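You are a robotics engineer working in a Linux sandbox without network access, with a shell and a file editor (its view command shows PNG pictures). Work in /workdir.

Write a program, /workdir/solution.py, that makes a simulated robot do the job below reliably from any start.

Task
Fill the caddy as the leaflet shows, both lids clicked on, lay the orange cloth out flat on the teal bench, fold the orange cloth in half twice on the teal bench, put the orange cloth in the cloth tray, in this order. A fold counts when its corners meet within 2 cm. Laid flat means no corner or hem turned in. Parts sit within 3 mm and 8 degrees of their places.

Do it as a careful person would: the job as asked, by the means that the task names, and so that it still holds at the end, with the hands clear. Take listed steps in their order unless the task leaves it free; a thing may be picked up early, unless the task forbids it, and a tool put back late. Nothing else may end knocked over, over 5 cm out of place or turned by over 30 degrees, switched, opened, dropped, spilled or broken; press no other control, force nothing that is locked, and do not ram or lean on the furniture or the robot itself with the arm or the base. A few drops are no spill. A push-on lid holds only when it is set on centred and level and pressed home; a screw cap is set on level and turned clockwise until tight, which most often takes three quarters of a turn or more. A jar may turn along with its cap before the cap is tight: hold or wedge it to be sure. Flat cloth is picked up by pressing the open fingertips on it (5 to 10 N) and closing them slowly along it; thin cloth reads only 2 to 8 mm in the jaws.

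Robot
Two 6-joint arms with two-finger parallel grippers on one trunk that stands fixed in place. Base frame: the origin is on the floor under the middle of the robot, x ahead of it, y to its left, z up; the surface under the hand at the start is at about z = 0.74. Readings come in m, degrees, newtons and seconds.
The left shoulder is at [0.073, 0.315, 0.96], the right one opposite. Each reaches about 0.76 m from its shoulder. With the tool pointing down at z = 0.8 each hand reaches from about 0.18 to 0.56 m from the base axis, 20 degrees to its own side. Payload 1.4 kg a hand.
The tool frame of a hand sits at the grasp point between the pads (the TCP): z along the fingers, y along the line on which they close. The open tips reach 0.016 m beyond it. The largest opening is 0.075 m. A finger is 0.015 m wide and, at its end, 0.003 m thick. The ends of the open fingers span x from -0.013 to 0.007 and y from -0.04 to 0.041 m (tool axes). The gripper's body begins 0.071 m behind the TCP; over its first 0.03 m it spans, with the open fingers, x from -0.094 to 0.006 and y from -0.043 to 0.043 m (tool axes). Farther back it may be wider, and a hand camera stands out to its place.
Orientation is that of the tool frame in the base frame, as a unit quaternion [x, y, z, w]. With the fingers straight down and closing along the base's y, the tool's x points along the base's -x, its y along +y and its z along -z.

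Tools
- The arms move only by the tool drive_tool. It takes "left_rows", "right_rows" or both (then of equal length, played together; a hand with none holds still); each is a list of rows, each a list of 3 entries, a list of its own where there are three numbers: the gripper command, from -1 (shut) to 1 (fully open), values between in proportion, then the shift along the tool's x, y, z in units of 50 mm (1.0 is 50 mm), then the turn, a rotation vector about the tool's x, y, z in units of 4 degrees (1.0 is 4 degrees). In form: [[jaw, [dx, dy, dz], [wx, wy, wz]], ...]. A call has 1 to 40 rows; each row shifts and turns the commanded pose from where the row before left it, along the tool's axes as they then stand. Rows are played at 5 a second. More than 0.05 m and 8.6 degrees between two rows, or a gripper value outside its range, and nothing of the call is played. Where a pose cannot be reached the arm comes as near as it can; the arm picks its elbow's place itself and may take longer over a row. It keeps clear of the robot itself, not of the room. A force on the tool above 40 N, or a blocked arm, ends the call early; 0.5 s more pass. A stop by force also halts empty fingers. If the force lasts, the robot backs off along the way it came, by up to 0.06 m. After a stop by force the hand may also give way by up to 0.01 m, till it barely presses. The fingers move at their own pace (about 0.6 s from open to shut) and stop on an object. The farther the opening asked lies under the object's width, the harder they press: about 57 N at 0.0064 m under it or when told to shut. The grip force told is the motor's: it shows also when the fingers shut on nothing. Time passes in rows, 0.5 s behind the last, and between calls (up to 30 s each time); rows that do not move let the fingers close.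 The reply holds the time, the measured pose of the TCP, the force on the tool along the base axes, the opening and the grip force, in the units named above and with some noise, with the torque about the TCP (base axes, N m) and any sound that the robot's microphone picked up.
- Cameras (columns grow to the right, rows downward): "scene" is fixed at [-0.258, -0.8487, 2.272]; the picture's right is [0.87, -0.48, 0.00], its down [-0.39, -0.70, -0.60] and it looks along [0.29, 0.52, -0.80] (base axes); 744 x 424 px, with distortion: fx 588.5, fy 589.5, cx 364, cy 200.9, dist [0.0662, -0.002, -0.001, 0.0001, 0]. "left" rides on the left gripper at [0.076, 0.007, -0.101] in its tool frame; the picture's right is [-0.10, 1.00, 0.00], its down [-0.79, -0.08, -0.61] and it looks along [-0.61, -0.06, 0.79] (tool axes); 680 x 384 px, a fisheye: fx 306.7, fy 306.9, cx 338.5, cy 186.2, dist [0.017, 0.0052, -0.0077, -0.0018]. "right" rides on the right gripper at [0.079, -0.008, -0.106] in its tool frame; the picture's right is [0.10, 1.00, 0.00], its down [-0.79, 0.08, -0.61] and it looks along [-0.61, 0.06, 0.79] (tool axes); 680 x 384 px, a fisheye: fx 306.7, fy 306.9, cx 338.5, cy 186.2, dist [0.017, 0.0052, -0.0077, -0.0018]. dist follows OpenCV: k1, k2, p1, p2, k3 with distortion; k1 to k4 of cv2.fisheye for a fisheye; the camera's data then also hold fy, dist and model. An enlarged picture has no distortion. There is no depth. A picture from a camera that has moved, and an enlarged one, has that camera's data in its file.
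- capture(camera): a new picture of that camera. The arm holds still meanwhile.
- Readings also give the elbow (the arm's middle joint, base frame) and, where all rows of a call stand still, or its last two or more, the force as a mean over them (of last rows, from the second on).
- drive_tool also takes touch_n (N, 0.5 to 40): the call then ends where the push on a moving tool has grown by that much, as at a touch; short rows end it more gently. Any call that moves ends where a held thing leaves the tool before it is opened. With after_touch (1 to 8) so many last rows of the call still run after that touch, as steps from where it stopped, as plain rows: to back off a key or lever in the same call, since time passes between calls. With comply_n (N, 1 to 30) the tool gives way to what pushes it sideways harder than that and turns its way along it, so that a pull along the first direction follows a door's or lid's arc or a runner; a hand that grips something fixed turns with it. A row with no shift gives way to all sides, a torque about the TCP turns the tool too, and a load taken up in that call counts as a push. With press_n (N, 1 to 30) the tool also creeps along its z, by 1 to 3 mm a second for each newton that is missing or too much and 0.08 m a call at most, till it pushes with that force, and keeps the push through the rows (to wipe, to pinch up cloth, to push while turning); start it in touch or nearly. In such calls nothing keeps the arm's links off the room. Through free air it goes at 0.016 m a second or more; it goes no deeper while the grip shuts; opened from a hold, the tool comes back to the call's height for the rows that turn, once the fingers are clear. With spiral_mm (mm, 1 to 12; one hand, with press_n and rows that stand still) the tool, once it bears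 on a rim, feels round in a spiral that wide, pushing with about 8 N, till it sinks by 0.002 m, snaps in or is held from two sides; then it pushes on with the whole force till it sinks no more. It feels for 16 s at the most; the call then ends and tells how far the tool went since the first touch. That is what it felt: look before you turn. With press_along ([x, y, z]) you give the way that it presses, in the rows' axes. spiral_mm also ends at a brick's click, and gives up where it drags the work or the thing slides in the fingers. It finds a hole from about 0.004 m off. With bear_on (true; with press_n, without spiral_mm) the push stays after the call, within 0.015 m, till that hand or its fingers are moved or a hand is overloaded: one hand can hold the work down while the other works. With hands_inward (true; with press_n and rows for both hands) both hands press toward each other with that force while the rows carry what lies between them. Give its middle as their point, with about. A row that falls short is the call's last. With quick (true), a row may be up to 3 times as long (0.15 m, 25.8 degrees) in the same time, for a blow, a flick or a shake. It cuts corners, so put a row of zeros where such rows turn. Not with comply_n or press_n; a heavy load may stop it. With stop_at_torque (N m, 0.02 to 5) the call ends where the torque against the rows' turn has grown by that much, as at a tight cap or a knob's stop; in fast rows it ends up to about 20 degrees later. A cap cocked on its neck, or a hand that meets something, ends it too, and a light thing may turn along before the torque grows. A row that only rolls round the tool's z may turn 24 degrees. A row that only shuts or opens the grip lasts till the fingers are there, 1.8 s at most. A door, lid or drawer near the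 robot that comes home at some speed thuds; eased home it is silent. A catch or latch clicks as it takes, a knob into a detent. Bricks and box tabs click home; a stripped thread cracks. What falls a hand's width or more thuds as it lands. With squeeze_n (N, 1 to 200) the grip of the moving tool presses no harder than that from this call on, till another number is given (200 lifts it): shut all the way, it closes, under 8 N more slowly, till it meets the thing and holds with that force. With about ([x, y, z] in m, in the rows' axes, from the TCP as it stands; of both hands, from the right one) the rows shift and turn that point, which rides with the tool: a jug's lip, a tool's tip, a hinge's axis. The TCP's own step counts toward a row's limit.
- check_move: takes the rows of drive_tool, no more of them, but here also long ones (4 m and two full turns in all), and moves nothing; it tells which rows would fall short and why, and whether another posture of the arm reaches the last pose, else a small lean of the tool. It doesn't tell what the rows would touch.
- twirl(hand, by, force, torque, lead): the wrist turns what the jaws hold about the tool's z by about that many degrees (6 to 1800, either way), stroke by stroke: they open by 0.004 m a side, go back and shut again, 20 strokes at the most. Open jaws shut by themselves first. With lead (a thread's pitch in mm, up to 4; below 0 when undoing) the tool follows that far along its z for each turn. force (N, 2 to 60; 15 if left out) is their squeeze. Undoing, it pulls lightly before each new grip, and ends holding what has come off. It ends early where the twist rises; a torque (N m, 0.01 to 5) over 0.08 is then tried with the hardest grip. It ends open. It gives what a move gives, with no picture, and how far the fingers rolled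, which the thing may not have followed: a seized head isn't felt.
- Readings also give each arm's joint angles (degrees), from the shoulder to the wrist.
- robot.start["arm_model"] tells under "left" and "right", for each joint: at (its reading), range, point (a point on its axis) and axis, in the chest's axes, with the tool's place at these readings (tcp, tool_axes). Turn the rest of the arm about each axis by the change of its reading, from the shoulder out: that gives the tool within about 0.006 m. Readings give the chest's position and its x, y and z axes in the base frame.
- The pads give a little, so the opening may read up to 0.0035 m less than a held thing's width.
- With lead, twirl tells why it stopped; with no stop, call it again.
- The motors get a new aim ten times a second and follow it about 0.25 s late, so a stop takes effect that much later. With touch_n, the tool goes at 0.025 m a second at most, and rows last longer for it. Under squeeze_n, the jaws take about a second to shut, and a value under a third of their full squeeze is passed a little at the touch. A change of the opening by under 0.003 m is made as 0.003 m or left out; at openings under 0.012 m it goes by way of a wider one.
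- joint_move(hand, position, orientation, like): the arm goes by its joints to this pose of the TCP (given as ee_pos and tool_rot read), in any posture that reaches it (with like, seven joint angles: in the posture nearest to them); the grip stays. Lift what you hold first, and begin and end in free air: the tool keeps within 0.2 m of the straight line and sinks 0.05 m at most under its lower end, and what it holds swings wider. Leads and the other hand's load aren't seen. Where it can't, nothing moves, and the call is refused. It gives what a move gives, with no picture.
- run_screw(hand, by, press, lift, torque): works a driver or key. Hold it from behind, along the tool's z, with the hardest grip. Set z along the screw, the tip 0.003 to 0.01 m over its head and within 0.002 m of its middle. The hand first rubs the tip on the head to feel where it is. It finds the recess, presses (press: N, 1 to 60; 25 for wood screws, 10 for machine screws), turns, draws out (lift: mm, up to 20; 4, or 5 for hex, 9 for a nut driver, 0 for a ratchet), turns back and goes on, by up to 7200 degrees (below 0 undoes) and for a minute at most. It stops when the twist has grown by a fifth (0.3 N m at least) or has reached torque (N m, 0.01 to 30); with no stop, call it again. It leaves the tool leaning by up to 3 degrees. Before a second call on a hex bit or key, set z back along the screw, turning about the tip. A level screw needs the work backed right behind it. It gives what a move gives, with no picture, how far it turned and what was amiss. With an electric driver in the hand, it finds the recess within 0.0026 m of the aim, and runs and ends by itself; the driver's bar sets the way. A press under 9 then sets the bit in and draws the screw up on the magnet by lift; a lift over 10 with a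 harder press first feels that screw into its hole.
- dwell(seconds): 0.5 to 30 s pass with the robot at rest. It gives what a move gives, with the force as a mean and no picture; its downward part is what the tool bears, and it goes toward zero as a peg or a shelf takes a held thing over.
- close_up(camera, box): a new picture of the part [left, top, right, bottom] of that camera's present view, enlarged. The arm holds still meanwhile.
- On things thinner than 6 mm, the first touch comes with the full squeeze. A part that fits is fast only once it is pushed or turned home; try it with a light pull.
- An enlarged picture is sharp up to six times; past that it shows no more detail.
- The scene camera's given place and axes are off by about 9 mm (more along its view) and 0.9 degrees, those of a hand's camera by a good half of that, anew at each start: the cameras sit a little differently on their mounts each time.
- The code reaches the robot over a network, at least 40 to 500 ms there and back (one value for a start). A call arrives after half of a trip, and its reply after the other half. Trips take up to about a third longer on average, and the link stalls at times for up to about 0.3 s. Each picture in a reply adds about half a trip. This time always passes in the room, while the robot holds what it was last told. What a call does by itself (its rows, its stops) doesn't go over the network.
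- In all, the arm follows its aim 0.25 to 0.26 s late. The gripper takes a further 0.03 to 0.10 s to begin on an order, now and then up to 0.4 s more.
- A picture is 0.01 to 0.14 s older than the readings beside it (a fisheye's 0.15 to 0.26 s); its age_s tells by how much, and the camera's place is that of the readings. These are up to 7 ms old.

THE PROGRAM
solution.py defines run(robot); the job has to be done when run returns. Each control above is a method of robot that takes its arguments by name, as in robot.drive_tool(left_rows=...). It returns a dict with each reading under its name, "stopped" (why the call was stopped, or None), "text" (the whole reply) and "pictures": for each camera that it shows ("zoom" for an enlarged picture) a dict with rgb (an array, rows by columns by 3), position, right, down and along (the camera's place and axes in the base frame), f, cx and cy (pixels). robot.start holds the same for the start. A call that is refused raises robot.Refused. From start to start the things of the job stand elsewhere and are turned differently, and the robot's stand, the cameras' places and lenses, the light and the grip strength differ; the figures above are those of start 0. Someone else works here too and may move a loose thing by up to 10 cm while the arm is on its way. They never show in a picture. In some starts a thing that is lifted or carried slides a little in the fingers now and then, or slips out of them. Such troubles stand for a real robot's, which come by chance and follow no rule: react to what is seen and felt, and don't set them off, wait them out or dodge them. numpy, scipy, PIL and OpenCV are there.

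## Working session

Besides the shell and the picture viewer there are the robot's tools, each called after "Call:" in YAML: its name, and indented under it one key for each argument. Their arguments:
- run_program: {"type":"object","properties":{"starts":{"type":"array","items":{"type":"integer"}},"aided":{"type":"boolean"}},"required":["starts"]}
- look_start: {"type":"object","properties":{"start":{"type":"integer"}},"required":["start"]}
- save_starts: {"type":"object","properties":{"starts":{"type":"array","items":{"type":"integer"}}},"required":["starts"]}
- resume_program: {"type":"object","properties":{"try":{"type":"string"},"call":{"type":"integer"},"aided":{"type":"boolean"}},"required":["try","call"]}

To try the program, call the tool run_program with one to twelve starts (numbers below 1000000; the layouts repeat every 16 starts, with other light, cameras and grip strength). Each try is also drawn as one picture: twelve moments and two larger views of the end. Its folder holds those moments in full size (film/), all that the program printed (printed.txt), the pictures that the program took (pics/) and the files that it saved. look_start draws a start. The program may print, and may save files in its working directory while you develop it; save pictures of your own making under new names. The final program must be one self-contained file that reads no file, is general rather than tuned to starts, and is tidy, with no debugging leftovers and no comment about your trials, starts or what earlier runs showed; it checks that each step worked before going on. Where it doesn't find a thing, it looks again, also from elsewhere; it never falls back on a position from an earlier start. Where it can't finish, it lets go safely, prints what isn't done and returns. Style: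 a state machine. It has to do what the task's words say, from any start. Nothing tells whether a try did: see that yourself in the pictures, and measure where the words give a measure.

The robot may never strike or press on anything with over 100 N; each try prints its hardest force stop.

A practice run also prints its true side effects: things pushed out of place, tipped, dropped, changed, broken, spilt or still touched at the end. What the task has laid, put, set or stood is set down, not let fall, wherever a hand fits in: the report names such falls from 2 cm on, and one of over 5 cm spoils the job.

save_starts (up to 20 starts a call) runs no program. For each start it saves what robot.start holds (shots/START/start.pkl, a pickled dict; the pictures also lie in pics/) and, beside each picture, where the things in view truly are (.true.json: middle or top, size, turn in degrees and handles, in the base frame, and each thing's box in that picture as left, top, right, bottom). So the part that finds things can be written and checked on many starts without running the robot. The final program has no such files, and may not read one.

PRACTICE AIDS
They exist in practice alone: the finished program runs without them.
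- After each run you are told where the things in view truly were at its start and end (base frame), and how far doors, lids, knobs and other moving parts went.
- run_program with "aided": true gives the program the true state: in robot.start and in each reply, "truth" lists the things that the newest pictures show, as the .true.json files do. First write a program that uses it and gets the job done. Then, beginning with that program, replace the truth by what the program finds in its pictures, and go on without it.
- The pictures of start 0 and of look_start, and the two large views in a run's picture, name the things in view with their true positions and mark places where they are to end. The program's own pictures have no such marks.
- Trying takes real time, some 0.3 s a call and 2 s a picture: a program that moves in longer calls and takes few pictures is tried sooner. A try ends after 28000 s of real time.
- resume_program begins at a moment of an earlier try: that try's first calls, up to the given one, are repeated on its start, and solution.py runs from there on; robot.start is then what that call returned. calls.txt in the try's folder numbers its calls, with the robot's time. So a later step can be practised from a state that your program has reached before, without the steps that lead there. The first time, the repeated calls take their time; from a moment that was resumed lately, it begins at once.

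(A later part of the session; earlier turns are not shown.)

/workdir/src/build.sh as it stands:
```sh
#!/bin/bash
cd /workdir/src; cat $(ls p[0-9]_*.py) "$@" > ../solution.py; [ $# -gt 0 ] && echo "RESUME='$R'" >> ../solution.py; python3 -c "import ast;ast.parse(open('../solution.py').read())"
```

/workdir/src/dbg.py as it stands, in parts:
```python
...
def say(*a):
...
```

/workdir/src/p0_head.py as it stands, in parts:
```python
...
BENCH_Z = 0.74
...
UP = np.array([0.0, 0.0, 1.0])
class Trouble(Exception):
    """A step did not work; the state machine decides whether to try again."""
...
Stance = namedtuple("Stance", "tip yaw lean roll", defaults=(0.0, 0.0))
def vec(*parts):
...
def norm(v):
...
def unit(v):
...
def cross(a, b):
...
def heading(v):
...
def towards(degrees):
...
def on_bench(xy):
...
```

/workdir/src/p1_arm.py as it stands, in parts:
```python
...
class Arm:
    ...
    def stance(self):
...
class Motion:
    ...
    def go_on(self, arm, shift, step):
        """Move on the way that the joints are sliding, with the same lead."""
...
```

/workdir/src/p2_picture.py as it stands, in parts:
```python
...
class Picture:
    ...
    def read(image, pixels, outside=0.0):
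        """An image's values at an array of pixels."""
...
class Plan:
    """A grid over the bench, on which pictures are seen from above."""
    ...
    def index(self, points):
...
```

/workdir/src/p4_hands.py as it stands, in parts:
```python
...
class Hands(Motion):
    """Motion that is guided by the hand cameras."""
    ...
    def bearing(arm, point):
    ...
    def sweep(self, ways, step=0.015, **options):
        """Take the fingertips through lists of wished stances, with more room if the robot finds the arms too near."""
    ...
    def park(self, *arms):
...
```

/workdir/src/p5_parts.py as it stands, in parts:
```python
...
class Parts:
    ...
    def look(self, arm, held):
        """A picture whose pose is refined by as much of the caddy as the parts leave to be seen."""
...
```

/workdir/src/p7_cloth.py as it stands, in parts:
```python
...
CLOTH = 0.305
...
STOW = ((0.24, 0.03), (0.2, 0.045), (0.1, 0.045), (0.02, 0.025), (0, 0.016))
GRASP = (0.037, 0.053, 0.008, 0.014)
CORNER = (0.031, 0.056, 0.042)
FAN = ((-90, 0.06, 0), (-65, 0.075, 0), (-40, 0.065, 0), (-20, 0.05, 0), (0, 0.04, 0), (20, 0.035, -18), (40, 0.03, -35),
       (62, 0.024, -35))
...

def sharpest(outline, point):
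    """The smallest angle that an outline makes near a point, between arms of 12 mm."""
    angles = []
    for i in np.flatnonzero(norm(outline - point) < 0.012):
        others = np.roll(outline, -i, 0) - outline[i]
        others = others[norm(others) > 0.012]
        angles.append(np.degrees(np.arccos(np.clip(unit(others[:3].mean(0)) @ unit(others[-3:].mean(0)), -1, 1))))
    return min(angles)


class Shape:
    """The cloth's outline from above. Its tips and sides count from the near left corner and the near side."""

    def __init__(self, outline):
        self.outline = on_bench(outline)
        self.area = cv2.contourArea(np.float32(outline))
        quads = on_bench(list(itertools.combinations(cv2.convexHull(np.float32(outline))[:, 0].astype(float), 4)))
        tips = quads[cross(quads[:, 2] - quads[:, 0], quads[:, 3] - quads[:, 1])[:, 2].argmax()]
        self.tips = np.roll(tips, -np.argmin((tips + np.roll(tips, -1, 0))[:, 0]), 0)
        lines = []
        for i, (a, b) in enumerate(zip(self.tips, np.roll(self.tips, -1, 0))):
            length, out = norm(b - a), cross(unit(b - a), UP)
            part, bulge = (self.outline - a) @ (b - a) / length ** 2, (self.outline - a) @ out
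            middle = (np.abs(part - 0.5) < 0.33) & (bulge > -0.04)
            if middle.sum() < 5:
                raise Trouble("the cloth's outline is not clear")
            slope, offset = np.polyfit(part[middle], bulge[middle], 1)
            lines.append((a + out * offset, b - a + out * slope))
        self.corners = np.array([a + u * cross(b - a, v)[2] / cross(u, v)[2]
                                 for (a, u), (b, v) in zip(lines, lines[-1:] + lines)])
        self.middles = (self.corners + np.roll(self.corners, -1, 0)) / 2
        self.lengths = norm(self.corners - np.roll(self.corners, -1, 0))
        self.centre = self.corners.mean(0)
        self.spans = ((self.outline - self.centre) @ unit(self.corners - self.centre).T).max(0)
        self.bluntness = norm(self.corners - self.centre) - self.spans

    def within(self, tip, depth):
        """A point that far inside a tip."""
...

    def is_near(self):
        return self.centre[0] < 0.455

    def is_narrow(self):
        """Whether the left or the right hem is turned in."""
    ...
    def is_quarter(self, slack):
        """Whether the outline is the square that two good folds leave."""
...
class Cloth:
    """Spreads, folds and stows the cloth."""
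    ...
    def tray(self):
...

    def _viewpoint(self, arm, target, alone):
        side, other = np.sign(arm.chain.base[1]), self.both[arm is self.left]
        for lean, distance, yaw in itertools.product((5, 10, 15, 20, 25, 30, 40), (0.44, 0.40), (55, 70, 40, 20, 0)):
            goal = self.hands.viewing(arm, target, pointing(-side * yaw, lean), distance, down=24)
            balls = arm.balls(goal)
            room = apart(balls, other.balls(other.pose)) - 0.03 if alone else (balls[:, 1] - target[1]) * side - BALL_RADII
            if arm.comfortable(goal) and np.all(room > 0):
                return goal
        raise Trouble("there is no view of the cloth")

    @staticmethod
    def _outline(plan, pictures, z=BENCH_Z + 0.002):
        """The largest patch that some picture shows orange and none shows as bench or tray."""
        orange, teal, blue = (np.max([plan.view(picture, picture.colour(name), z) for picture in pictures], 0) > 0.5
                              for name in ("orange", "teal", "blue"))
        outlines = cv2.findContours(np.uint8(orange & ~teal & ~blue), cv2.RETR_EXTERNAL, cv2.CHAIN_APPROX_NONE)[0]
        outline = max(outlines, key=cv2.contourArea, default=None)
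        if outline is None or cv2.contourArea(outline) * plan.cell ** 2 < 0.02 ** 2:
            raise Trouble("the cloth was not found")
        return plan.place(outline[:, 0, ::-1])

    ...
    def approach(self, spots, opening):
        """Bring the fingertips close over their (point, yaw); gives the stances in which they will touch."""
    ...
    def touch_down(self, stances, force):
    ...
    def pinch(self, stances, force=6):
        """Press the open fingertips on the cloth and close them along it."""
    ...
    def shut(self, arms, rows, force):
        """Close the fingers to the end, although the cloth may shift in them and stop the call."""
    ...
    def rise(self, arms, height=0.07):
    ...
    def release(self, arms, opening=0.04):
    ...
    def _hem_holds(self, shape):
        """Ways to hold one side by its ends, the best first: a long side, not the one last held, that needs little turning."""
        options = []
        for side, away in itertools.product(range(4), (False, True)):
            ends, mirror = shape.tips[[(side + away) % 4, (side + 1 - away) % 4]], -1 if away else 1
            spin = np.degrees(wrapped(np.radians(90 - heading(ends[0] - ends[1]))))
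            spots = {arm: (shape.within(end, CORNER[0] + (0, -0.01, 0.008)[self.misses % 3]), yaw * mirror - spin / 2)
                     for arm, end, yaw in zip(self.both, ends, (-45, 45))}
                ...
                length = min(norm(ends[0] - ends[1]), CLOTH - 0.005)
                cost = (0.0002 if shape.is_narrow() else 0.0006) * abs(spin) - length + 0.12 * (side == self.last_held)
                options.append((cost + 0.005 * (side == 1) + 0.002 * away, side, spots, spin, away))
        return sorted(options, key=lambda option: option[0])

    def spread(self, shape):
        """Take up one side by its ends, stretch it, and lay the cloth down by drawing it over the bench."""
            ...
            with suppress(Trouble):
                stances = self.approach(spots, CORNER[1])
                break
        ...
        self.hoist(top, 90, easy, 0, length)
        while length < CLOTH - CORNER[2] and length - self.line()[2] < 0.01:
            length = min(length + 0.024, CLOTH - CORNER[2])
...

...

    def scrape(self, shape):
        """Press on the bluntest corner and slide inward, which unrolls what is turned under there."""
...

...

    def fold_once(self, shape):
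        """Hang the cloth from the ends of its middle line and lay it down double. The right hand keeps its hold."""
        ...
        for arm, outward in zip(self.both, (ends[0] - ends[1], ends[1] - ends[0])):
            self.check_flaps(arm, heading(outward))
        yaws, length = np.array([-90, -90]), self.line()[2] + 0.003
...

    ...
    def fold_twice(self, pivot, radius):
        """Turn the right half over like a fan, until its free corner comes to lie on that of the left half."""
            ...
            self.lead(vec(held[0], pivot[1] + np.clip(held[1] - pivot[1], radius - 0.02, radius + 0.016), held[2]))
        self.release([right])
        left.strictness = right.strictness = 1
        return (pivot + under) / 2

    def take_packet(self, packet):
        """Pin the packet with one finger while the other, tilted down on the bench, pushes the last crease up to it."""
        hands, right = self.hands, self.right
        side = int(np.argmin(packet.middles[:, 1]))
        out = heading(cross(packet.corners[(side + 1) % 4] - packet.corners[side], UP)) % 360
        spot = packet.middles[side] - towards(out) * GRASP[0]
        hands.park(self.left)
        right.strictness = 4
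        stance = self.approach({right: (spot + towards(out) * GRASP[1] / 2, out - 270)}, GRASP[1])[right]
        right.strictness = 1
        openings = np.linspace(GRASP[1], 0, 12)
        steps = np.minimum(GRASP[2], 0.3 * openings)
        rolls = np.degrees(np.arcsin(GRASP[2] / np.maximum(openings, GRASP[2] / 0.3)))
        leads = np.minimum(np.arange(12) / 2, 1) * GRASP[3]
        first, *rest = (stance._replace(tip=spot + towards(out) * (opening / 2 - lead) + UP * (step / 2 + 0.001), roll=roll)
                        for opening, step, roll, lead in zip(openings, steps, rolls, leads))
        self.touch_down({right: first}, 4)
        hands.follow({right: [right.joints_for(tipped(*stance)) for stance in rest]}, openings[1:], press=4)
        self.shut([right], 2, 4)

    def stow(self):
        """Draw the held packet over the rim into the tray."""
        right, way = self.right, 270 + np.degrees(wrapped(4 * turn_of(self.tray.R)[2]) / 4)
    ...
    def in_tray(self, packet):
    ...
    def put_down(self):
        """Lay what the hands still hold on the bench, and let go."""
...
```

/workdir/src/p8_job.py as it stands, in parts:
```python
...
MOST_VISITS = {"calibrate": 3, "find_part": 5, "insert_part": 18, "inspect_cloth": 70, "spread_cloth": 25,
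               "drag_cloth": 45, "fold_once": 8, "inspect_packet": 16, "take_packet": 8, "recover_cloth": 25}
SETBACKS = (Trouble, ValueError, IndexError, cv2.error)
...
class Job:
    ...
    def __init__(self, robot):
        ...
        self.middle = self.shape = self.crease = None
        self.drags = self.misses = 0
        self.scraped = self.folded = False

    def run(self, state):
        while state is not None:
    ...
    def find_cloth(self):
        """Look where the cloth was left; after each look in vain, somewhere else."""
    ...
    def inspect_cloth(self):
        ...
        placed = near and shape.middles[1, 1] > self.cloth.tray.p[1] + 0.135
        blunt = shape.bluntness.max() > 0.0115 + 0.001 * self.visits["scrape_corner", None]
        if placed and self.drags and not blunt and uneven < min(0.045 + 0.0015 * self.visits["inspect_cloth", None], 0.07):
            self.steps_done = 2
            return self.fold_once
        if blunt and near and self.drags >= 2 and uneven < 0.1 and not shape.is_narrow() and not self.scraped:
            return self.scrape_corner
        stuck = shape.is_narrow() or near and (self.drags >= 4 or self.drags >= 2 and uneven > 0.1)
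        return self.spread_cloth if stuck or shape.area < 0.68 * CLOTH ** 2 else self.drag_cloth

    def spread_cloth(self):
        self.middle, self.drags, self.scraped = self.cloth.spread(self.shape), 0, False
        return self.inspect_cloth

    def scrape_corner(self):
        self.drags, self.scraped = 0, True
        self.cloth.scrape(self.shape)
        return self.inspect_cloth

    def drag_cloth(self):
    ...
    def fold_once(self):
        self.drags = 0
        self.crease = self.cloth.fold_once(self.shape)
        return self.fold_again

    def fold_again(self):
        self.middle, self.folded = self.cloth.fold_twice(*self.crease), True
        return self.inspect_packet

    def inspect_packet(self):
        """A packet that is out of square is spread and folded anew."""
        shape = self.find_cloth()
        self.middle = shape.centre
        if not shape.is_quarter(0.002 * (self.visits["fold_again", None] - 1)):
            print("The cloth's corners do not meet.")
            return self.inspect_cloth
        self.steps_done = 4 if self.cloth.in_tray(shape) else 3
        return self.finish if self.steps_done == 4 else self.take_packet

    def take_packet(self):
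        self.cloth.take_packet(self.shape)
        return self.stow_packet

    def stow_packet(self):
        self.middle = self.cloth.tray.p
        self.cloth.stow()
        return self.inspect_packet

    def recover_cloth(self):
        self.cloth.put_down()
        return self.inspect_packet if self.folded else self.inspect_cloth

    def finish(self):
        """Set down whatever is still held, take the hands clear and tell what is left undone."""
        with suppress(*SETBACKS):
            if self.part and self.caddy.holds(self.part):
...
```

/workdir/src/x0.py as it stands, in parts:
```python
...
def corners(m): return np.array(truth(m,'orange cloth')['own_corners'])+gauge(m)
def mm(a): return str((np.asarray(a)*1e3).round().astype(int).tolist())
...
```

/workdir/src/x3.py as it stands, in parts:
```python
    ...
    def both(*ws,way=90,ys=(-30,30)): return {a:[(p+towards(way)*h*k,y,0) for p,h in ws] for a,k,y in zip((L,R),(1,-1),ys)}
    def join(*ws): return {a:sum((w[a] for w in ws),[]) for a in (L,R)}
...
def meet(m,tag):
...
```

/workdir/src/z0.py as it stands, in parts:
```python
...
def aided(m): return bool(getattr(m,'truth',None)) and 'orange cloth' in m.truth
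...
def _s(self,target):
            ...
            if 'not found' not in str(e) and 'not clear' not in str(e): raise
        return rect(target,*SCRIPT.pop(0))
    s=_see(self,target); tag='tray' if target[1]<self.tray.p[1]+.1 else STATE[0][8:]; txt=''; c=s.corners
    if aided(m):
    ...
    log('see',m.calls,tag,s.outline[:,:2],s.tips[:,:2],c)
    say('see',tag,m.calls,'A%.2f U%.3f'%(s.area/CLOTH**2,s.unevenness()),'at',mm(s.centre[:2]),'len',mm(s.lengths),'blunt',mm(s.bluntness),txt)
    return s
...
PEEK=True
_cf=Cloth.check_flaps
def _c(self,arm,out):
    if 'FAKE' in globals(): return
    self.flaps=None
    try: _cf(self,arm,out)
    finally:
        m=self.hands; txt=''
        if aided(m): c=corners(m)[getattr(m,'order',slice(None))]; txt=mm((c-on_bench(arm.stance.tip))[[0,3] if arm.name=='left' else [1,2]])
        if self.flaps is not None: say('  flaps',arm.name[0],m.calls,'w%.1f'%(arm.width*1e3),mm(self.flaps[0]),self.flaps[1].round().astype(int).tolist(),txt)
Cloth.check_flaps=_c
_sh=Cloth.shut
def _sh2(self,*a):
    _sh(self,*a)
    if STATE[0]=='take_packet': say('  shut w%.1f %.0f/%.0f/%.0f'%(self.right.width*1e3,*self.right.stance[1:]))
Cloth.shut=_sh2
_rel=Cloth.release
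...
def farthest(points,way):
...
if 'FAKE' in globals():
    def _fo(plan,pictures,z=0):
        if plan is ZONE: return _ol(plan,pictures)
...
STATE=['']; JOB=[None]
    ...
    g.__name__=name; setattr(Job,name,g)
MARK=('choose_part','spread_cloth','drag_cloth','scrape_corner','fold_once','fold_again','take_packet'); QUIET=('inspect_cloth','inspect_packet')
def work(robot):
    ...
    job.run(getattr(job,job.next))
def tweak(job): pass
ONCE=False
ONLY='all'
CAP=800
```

```bash
cd /workdir/src; cp p7_cloth.py old7l.txt; cp p8_job.py old8a.txt; python3 - <<'E'
import re
s=open('p7_cloth.py').read()
def rep(a,b,n=1):
    global s
    assert s.count(a)>=1,a
    s=s.replace(a,b)
def cut(a,b):
    global s
    i=s.index(a); j=s.index(b,i); s=s[:i]+s[j:]
rep('''GRASP = (0.037, 0.053, 0.008, 0.014)
CORNER = (0.031, 0.056, 0.042)
''','''CORNER_DEPTHS, CORNER_OPENING = (0.031, 0.021, 0.039), 0.056
TAUT = CLOTH - 0.042
PIN_DEPTHS, PIN_HEIGHT, PIN_LEAD = (0.037, 0.045, 0.041, 0.05), 0.008, 0.014
''')
cut('def sharpest','class Shape')
rep('''        self.spans = ((self.outline - self.centre) @ unit(self.corners - self.centre).T).max(0)
        self.bluntness = norm(self.corners - self.centre) - self.spans
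''','''        self.diagonals = unit(self.corners - self.centre)
        self.spans = ((self.outline - self.centre) @ self.diagonals.T).max(0)
''')
rep('''    def is_near(self):''','''    def tucks(self, slack=0.0):
        """Which corners of an open cloth are turned in: they fall short of where their hems meet, or end broadly."""
        ends = [self.outline[(self.outline - self.centre) @ way > span - 0.0025] for way, span in zip(self.diagonals, self.spans)]
        breadths = np.array([np.ptp(end @ cross(way, UP)) for end, way in zip(ends, self.diagonals)])
        blunt = (norm(self.corners - self.centre) - self.spans > 0.0115 + slack) | (breadths > 0.019 + 2 * slack)
        return blunt & (self.area > 0.93 * CLOTH ** 2)

    def is_near(self):''')
rep('''CORNER[0] + (0, -0.01, 0.008)[self.misses % 3]''','''CORNER_DEPTHS[self.misses % 3]''')
rep('''                cost = (0.0002 if shape.is_narrow() else 0.0006) * abs(spin) - length + 0.12 * (side == self.last_held)
''','''                cost = (0.0002 if shape.is_narrow() else 0.0006) * abs(spin) - length + 0.12 * (side == self.last_held)
                cost += 0.13 * shape.tucks()[[side, (side + 1) % 4]].any()
''')
rep('the best first: a long side, not the one last held, that needs little turning.','the best first: a long one with whole corners, not held last, that needs little turning.')
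rep('CORNER[1]','CORNER_OPENING'); rep('CLOTH - CORNER[2]','TAUT')
cut('    def scrape(self','    def fold_once')
rep('''    def fold_once(self, shape):''','''    def shake_out(self, shape):
        """Hang a small packet from its open corner with one hand, and lay it down on the bench."""
        hands, spot = self.hands, shape.within(farthest(shape.outline, 45), CORNER_DEPTHS[0])
        arm, other = self.hand_for(spot)
        hands.park(other)
        self.pinch(self.approach({arm: (spot, hands.bearing(arm, spot))}, CORNER_OPENING))
        held = arm.stance
        hands.sweep({arm: [held._replace(tip=held.tip + UP * 0.15), Stance(self.site + vec(0.1, 0, 0.34), held.yaw)]}, 0.02, rest=1)
        self.put_down()

    def check_flaps(self, arm, outward, slack):
        """Make sure that a pinch has taken no more than a pleat of the hem, and has left both corners out."""
        picture, tip = self.hands.look(arm), on_bench(arm.stance.tip)
        for side in (-90, 90):
            near = tip + towards(outward + side) * 0.138 + towards(outward) * 0.014
            outline = on_bench(self._outline(Plan(near[:2] - 0.06, near[:2] + 0.06, 0.001), [picture]))
            if arm.width > 0.0045 or (farthest(outline, outward + side / 2) - tip) @ towards(outward + side) < 0.123 - slack:
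                raise Trouble("the cloth has bunched at the fingers")

    def fold_once(self, shape, slack):''')
rep('self.check_flaps(arm, heading(outward))','self.check_flaps(arm, heading(outward), slack)')
rep('''        self.release([right])
        left.strictness = right.strictness = 1
        return (pivot + under) / 2
''','''        self.release([right])
        right.strictness = 1
        hands.park(left)
        hands.park(right)
        return (pivot + under) / 2

    def draw_top(self, packet):
        """The top layer lags behind the others. Slide it on with a fingertip until its corner just shows beyond them."""
        hands, corner, out = self.hands, packet.corners[3], unit(packet.corners[3] - packet.corners[2])
        arm, other = self.hand_for(corner)
        spot = corner - out * 0.05 + cross(UP, out) * 0.028 + UP * 0.008
        window = Plan(corner[:2] - 0.028, corner[:2] + [0.015, 0.04], 0.0005)

        def hem():
            return farthest(on_bench(self._outline(window, [hands.look(arm)], BENCH_Z + 0.008, 0.005)), heading(out)) @ out

        hands.park(other)
        self.touch_down(self.approach({arm: (spot, -36)}, 0.0), 2)
        first, start = hem(), arm.stance.tip
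        for _ in range(10):
            if not hands.go_on(arm, out * 0.005, 0.003) or hem() > first + 0.003 or (arm.stance.tip - start) @ out > 0.03:
                break
        self.rise([arm], 0.05)
''')
rep('''z=BENCH_Z + 0.002):
        """The largest''','''z=BENCH_Z + 0.002, least=0.02):
        """The largest''')
rep('< 0.02 ** 2','< least ** 2')
rep('''    def _viewpoint(''','''    def hand_for(self, point):
        """The hand that works alone at a point, and the other one."""
        return self.both if point[1] > max(self.tray.p[1] + 0.15, -0.03) else self.both[::-1]

    def _viewpoint(''')
rep('def take_packet(self, packet):','def take_packet(self, packet, attempt):')
rep('''        spot = packet.middles[side] - towards(out) * GRASP[0]
''','''        depth = PIN_DEPTHS[attempt % len(PIN_DEPTHS)]
        spot, openings = packet.middles[side] - towards(out) * depth, np.linspace(depth + 0.016, 0, 12)
''')
rep('''(spot + towards(out) * GRASP[1] / 2, out - 270)}, GRASP[1])''','''(spot + towards(out) * openings[0] / 2, out - 270)}, openings[0])''')
rep('''        openings = np.linspace(GRASP[1], 0, 12)
''','')
rep('GRASP[2]','PIN_HEIGHT'); rep('GRASP[3]','PIN_LEAD')
rep('''        self.shut([right], 2, 4)
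''','''        self.shut([right], 2, 4)
        if right.width < 0.0055 and attempt < len(PIN_DEPTHS):
            raise Trouble("only the top layer is in the fingers")
''')
open('p7_cloth.py','w').write(s)

s=open('p8_job.py').read()
rep('''"drag_cloth": 45, "fold_once": 8, "inspect_packet": 16, "take_packet": 8, "recover_cloth": 25}''','''"drag_cloth": 45, "inspect_packet": 30, "recover_cloth": 25}''')
rep('''        self.drags = self.misses = 0
        self.scraped = self.folded = False
''','''        self.drags = self.misses = 0
        self.slack = 0.0
        self.folded = self.drawn = False
''')
rep('''        blunt = shape.bluntness.max() > 0.0115 + 0.001 * self.visits["scrape_corner", None]
        if placed and self.drags and not blunt and uneven < min(0.045 + 0.0015 * self.visits["inspect_cloth", None], 0.07):
            self.steps_done = 2
            return self.fold_once
        if blunt and near and self.drags >= 2 and uneven < 0.1 and not shape.is_narrow() and not self.scraped:
            return self.scrape_corner
''','''        even = uneven < min(0.045 + 0.0015 * self.visits["inspect_cloth", None], 0.07)
        if placed and self.drags and even and not shape.tucks(self.slack).any():
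            self.steps_done = 2
            return self.fold_once
        if shape.is_quarter(0.025) or shape.centre[1] < self.cloth.tray.p[1] + 0.1:
            return self.shake_out
''')
rep('''        self.middle, self.drags, self.scraped = self.cloth.spread(self.shape), 0, False
        return self.inspect_cloth

    def scrape_corner(self):
        self.drags, self.scraped = 0, True
        self.cloth.scrape(self.shape)
        return self.inspect_cloth
''','''        self.slack += 0.001 * self.shape.tucks().any()
        self.middle, self.drags = self.cloth.spread(self.shape), 0
        return self.inspect_cloth

    def shake_out(self):
        self.folded, self.middle = False, self.cloth.site
        self.cloth.shake_out(self.shape)
        return self.inspect_cloth
''')
rep('''self.cloth.fold_once(self.shape)''','''self.cloth.fold_once(self.shape, 0.003 * (self.visits["fold_once", None] - 1))''')
rep('''        self.middle, self.folded = self.cloth.fold_twice(*self.crease), True
''','''        self.middle = self.cloth.fold_twice(*self.crease)
        self.folded, self.drawn = True, False
''')
cut('    def inspect_packet','    def stow_packet')
rep('''    def stow_packet(self):
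        self.middle = self.cloth.tray.p
''','''    def inspect_packet(self):
        """A packet that is still out of square when its top layer has been drawn on is opened and folded anew."""
        shape = self.find_cloth()
        self.middle, stowed = shape.centre, self.cloth.in_tray(shape)
        slack = 0.003 * (self.visits["fold_again", None] - 1) + 0.006 * stowed
        if not shape.is_quarter(slack + 0.02 * (not self.drawn)):
            print("The cloth's corners do not meet.")
            return self.shake_out
        if not self.drawn:
            return self.draw_top
        self.steps_done = 4 if stowed else 3
        return self.finish if stowed else self.take_packet

    def draw_top(self):
        self.drawn = True
        self.cloth.draw_top(self.shape)
        return self.inspect_packet

    def take_packet(self):
        self.drawn = False
        self.cloth.take_packet(self.shape, self.visits["take_packet", None] - 1)
        return self.stow_packet

    def stow_packet(self):
        self.middle = self.cloth.tray.p
''')
open('p8_job.py','w').write(s)

s=open('z0.py').read()
rep("'blunt',mm(s.bluntness),txt)","'blunt',mm(norm(s.corners-s.centre)-s.spans),'T'+''.join(str(i) for i in np.flatnonzero(s.tucks())),txt)")
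cut('_cf=Cloth.check_flaps','_sh=Cloth.shut')
rep('_sh=Cloth.shut','''_cf=Cloth.check_flaps
def _c(self,arm,*a):
    if 'FAKE' in globals(): return
    try: _cf(self,arm,*a)
    finally:
        m=self.hands
        if aided(m): c=corners(m)[getattr(m,'order',slice(None))]; say('  flaps',arm.name[0],m.calls,'w%.1f'%(arm.width*1e3),mm((c-on_bench(arm.stance.tip))[[0,3] if arm.name=='left' else [1,2]]))
Cloth.check_flaps=_c
_st=Hands.stances
def _s2(self,wishes,*a,**k):
    r=self.right
    if STATE[0]=='fold_again' and getattr(self,'lean',0) and r in wishes and r.laden: wishes={**wishes,r:wishes[r]._replace(lean=self.lean*np.clip((wishes[r].yaw+20)/80,0,1))}
    return _st(self,wishes,*a,**k)
Hands.stances=_s2
_sh=Cloth.shut''')
rep('''    return r
_ol=''','''    if STATE[0]=='draw_top' and aided(m) and 'FAKE' not in globals():
        o=JOB[0].shape.corners[3]; arm=JOB[0].cloth.hand_for(o)[0]; c=corners(m)[getattr(m,'order',slice(None))]
        say('  top',m.calls,arm.name[0],'%.0f/%.0f'%arm.stance[1:3],'tip',mm(arm.stance.tip-o),'hem %.1f'%((r-o)[1]*1e3),mm(c-o))
    return r
_ol=''')
rep('def _fo(plan,pictures,z=0):','def _fo(plan,pictures,z=0,least=0):\n        if least: return np.array([plan.low]*3)')
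rep("'scrape_corner','fold_once','fold_again','take_packet')","'shake_out','fold_once','fold_again','draw_top','take_packet')")
rep("def tweak(job): pass","def tweak(job):\n    if ONLY=='cloth' and 'FAKE' not in globals(): job.hands.lean=37*(int(abs(job.hands.robot.start['pictures']['scene']['position'][0])*1e4)%3==0); say('variant lean',job.hands.lean)")
rep("ONLY='all'","ONLY='cloth'"); rep("CAP=800","CAP=260")
open('z0.py','w').write(s)
E
R= ./build.sh dbg.py x0.py z0.py; cd ../dev; cat dry.sh; for xy in .54,0 .54,.2; do S='[(.09,.11,10),(.152,.152),(.152,.152),(.076,.088),(.076,.088),(.152,.152),(.152,.152),(.076,.076),(.076,.076),(.076,.076),(.076,.076),(.076,.076),(.076,.076),(.076,.076),(.076,.076),(.076,.076),(.076,.076),(.076,.076),(.076,.076)]' XY=$xy G="TROU|EXC|calls|done|drop|shut|check" W=110 bash dry.sh 0 | tr '|' '\n' | cut -c1-110; done
```

```text
for k in "$@"; do b=$((k%16)); n=$(ls ../runs/018_start$b/ck* | grep -o 'ck[0-9]*' | tr -d ck); echo "== $k"; K=$k python3 fake.py 018_start$b $n v | grep -E "${G:-EXC|calls|UNRE|pinch}" | cut -c1-${W:-60} | awk '{printf "%s | ", $0} END {print ""}'; done
== 0
calls 238 t 543 
 checkpoint 30 choose_part t=66 
 checkpoint 36 spread_cloth t=5 
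   drop 50 l -62/-0/-0 w2.0 [293, 37, 765] r 16/0/0 w2.0 [293, -226, 765] 
 checkpoint 59 drag_cloth t=56 
 checkpoint 73 drag_cloth t=80 
 checkpoint 87 shake_out t=101 
 checkpoint 109 shake_out t=152 
 checkpoint 131 fold_once t=202 
   drop 140 l -90/-0/-0 w2.0 [354, 50, 752] 
 checkpoint 142 fold_again t=234 
   drop 153 r 82/0/-35 w2.0 [355, 53, 764] 
 checkpoint 164 shake_out t=294 
 checkpoint 186 shake_out t=347 
 checkpoint 208 shake_out t=397 
 checkpoint 230 shake_out t=447 
 checkpoint 252 shake_out t=497 
 
== 0
calls 241 t 551 
 checkpoint 30 choose_part t=66 
 checkpoint 36 spread_cloth t=5 
   drop 51 l -62/-0/-0 w2.0 [293, 236, 765] r 16/-0/-0 w2.0 [293, -26, 765] 
 checkpoint 60 drag_cloth t=58 
 checkpoint 74 drag_cloth t=86 
 checkpoint 88 shake_out t=107 
 checkpoint 110 shake_out t=156 
 checkpoint 132 fold_once t=206 
   drop 141 l -90/-0/-0 w2.0 [354, 249, 752] 
 checkpoint 143 fold_again t=239 
   drop 155 r 88/24/-35 w2.0 [355, 253, 764] 
 checkpoint 166 shake_out t=303 
 checkpoint 189 shake_out t=357 
 checkpoint 211 shake_out t=407 
 checkpoint 233 shake_out t=457 
 checkpoint 255 shake_out t=506 
 
```

```bash
cd /workdir/dev; for xy in .54,0 .54,.2 .49,.1; do S='[(.09,.11,10),(.152,.152),(.152,.152),(.152,.152)]+[(.076,.076)]*20' XY=$xy G="TROU|EXC|calls|done|drop|shut|check" W=110 bash dry.sh 0 | tr '|' '\n' | cut -c1-110 | head -24; done
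```

```text
== 0
The job is done. 
 calls 358 t 556 
 checkpoint 30 choose_part t=66 
 checkpoint 36 spread_cloth t=5 
   drop 50 l -62/-0/-0 w2.0 [293, 37, 765] r 16/0/0 w2.0 [293, -226, 765] 
 checkpoint 59 drag_cloth t=56 
 checkpoint 73 drag_cloth t=80 
 checkpoint 87 fold_once t=101 
   drop 96 l -90/-0/-0 w2.0 [354, 50, 752] 
 checkpoint 98 fold_again t=134 
   drop 109 r 82/0/-35 w2.0 [355, 53, 764] 
 checkpoint 120 draw_top t=193 
 checkpoint 149 take_packet t=225 
   shut w2.0 -0/-0/16 
 TROUBLE take_packet 158 Trouble('only the top layer is in the fingers') take_packet  
 checkpoint 168 draw_top t=259 
 checkpoint 197 take_packet t=290 
   shut w2.0 -0/-0/16 
 TROUBLE take_packet 206 Trouble('only the top layer is in the fingers') take_packet  
 checkpoint 216 draw_top t=324 
 checkpoint 245 take_packet t=356 
   shut w2.0 -0/-0/16 
 TROUBLE take_packet 254 Trouble('only the top layer is in the fingers') take_packet  
== 0
The job is done. 
 calls 358 t 571 
 checkpoint 30 choose_part t=66 
 checkpoint 36 spread_cloth t=5 
   drop 51 l -62/-0/-0 w2.0 [293, 236, 765] r 16/-0/-0 w2.0 [293, -26, 765] 
 checkpoint 60 drag_cloth t=58 
 checkpoint 74 drag_cloth t=86 
 checkpoint 88 fold_once t=107 
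   drop 97 l -90/-0/-0 w2.0 [354, 250, 752] 
 checkpoint 99 fold_again t=140 
   drop 111 r 88/24/-35 w2.0 [355, 253, 764] 
 checkpoint 122 draw_top t=204 
 checkpoint 151 take_packet t=235 
   shut w2.0 -1/21/14 
 TROUBLE take_packet 160 Trouble('only the top layer is in the fingers') take_packet  
 checkpoint 170 draw_top t=270 
 checkpoint 199 take_packet t=301 
   shut w2.0 -1/21/14 
 TROUBLE take_packet 208 Trouble('only the top layer is in the fingers') take_packet  
 checkpoint 218 draw_top t=337 
 checkpoint 247 take_packet t=368 
   shut w2.0 -1/21/14 
 TROUBLE take_packet 256 Trouble('only the top layer is in the fingers') take_packet  
== 0
The job is done. 
 calls 361 t 578 
 checkpoint 30 choose_part t=66 
 checkpoint 36 spread_cloth t=5 
   drop 51 l -68/-0/-0 w2.0 [258, 137, 765] r 22/-8/0 w2.0 [259, -126, 765] 
 checkpoint 60 drag_cloth t=55 
 checkpoint 76 drag_cloth t=103 
 checkpoint 90 fold_once t=123 
   drop 99 l -90/-0/-0 w2.0 [335, 149, 752] 
 checkpoint 101 fold_again t=155 
   drop 112 r 82/4/-35 w2.0 [336, 153, 764] 
 checkpoint 123 draw_top t=215 
 checkpoint 152 take_packet t=245 
   shut w2.0 -0/-0/15 
 TROUBLE take_packet 161 Trouble('only the top layer is in the fingers') take_packet  
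 checkpoint 171 draw_top t=280 
 checkpoint 200 take_packet t=311 
   shut w2.0 -0/-0/15 
 TROUBLE take_packet 209 Trouble('only the top layer is in the fingers') take_packet  
 checkpoint 219 draw_top t=345 
 checkpoint 248 take_packet t=376 
   shut w2.0 -0/-0/15 
 TROUBLE take_packet 257 Trouble('only the top layer is in the fingers') take_packet  
```

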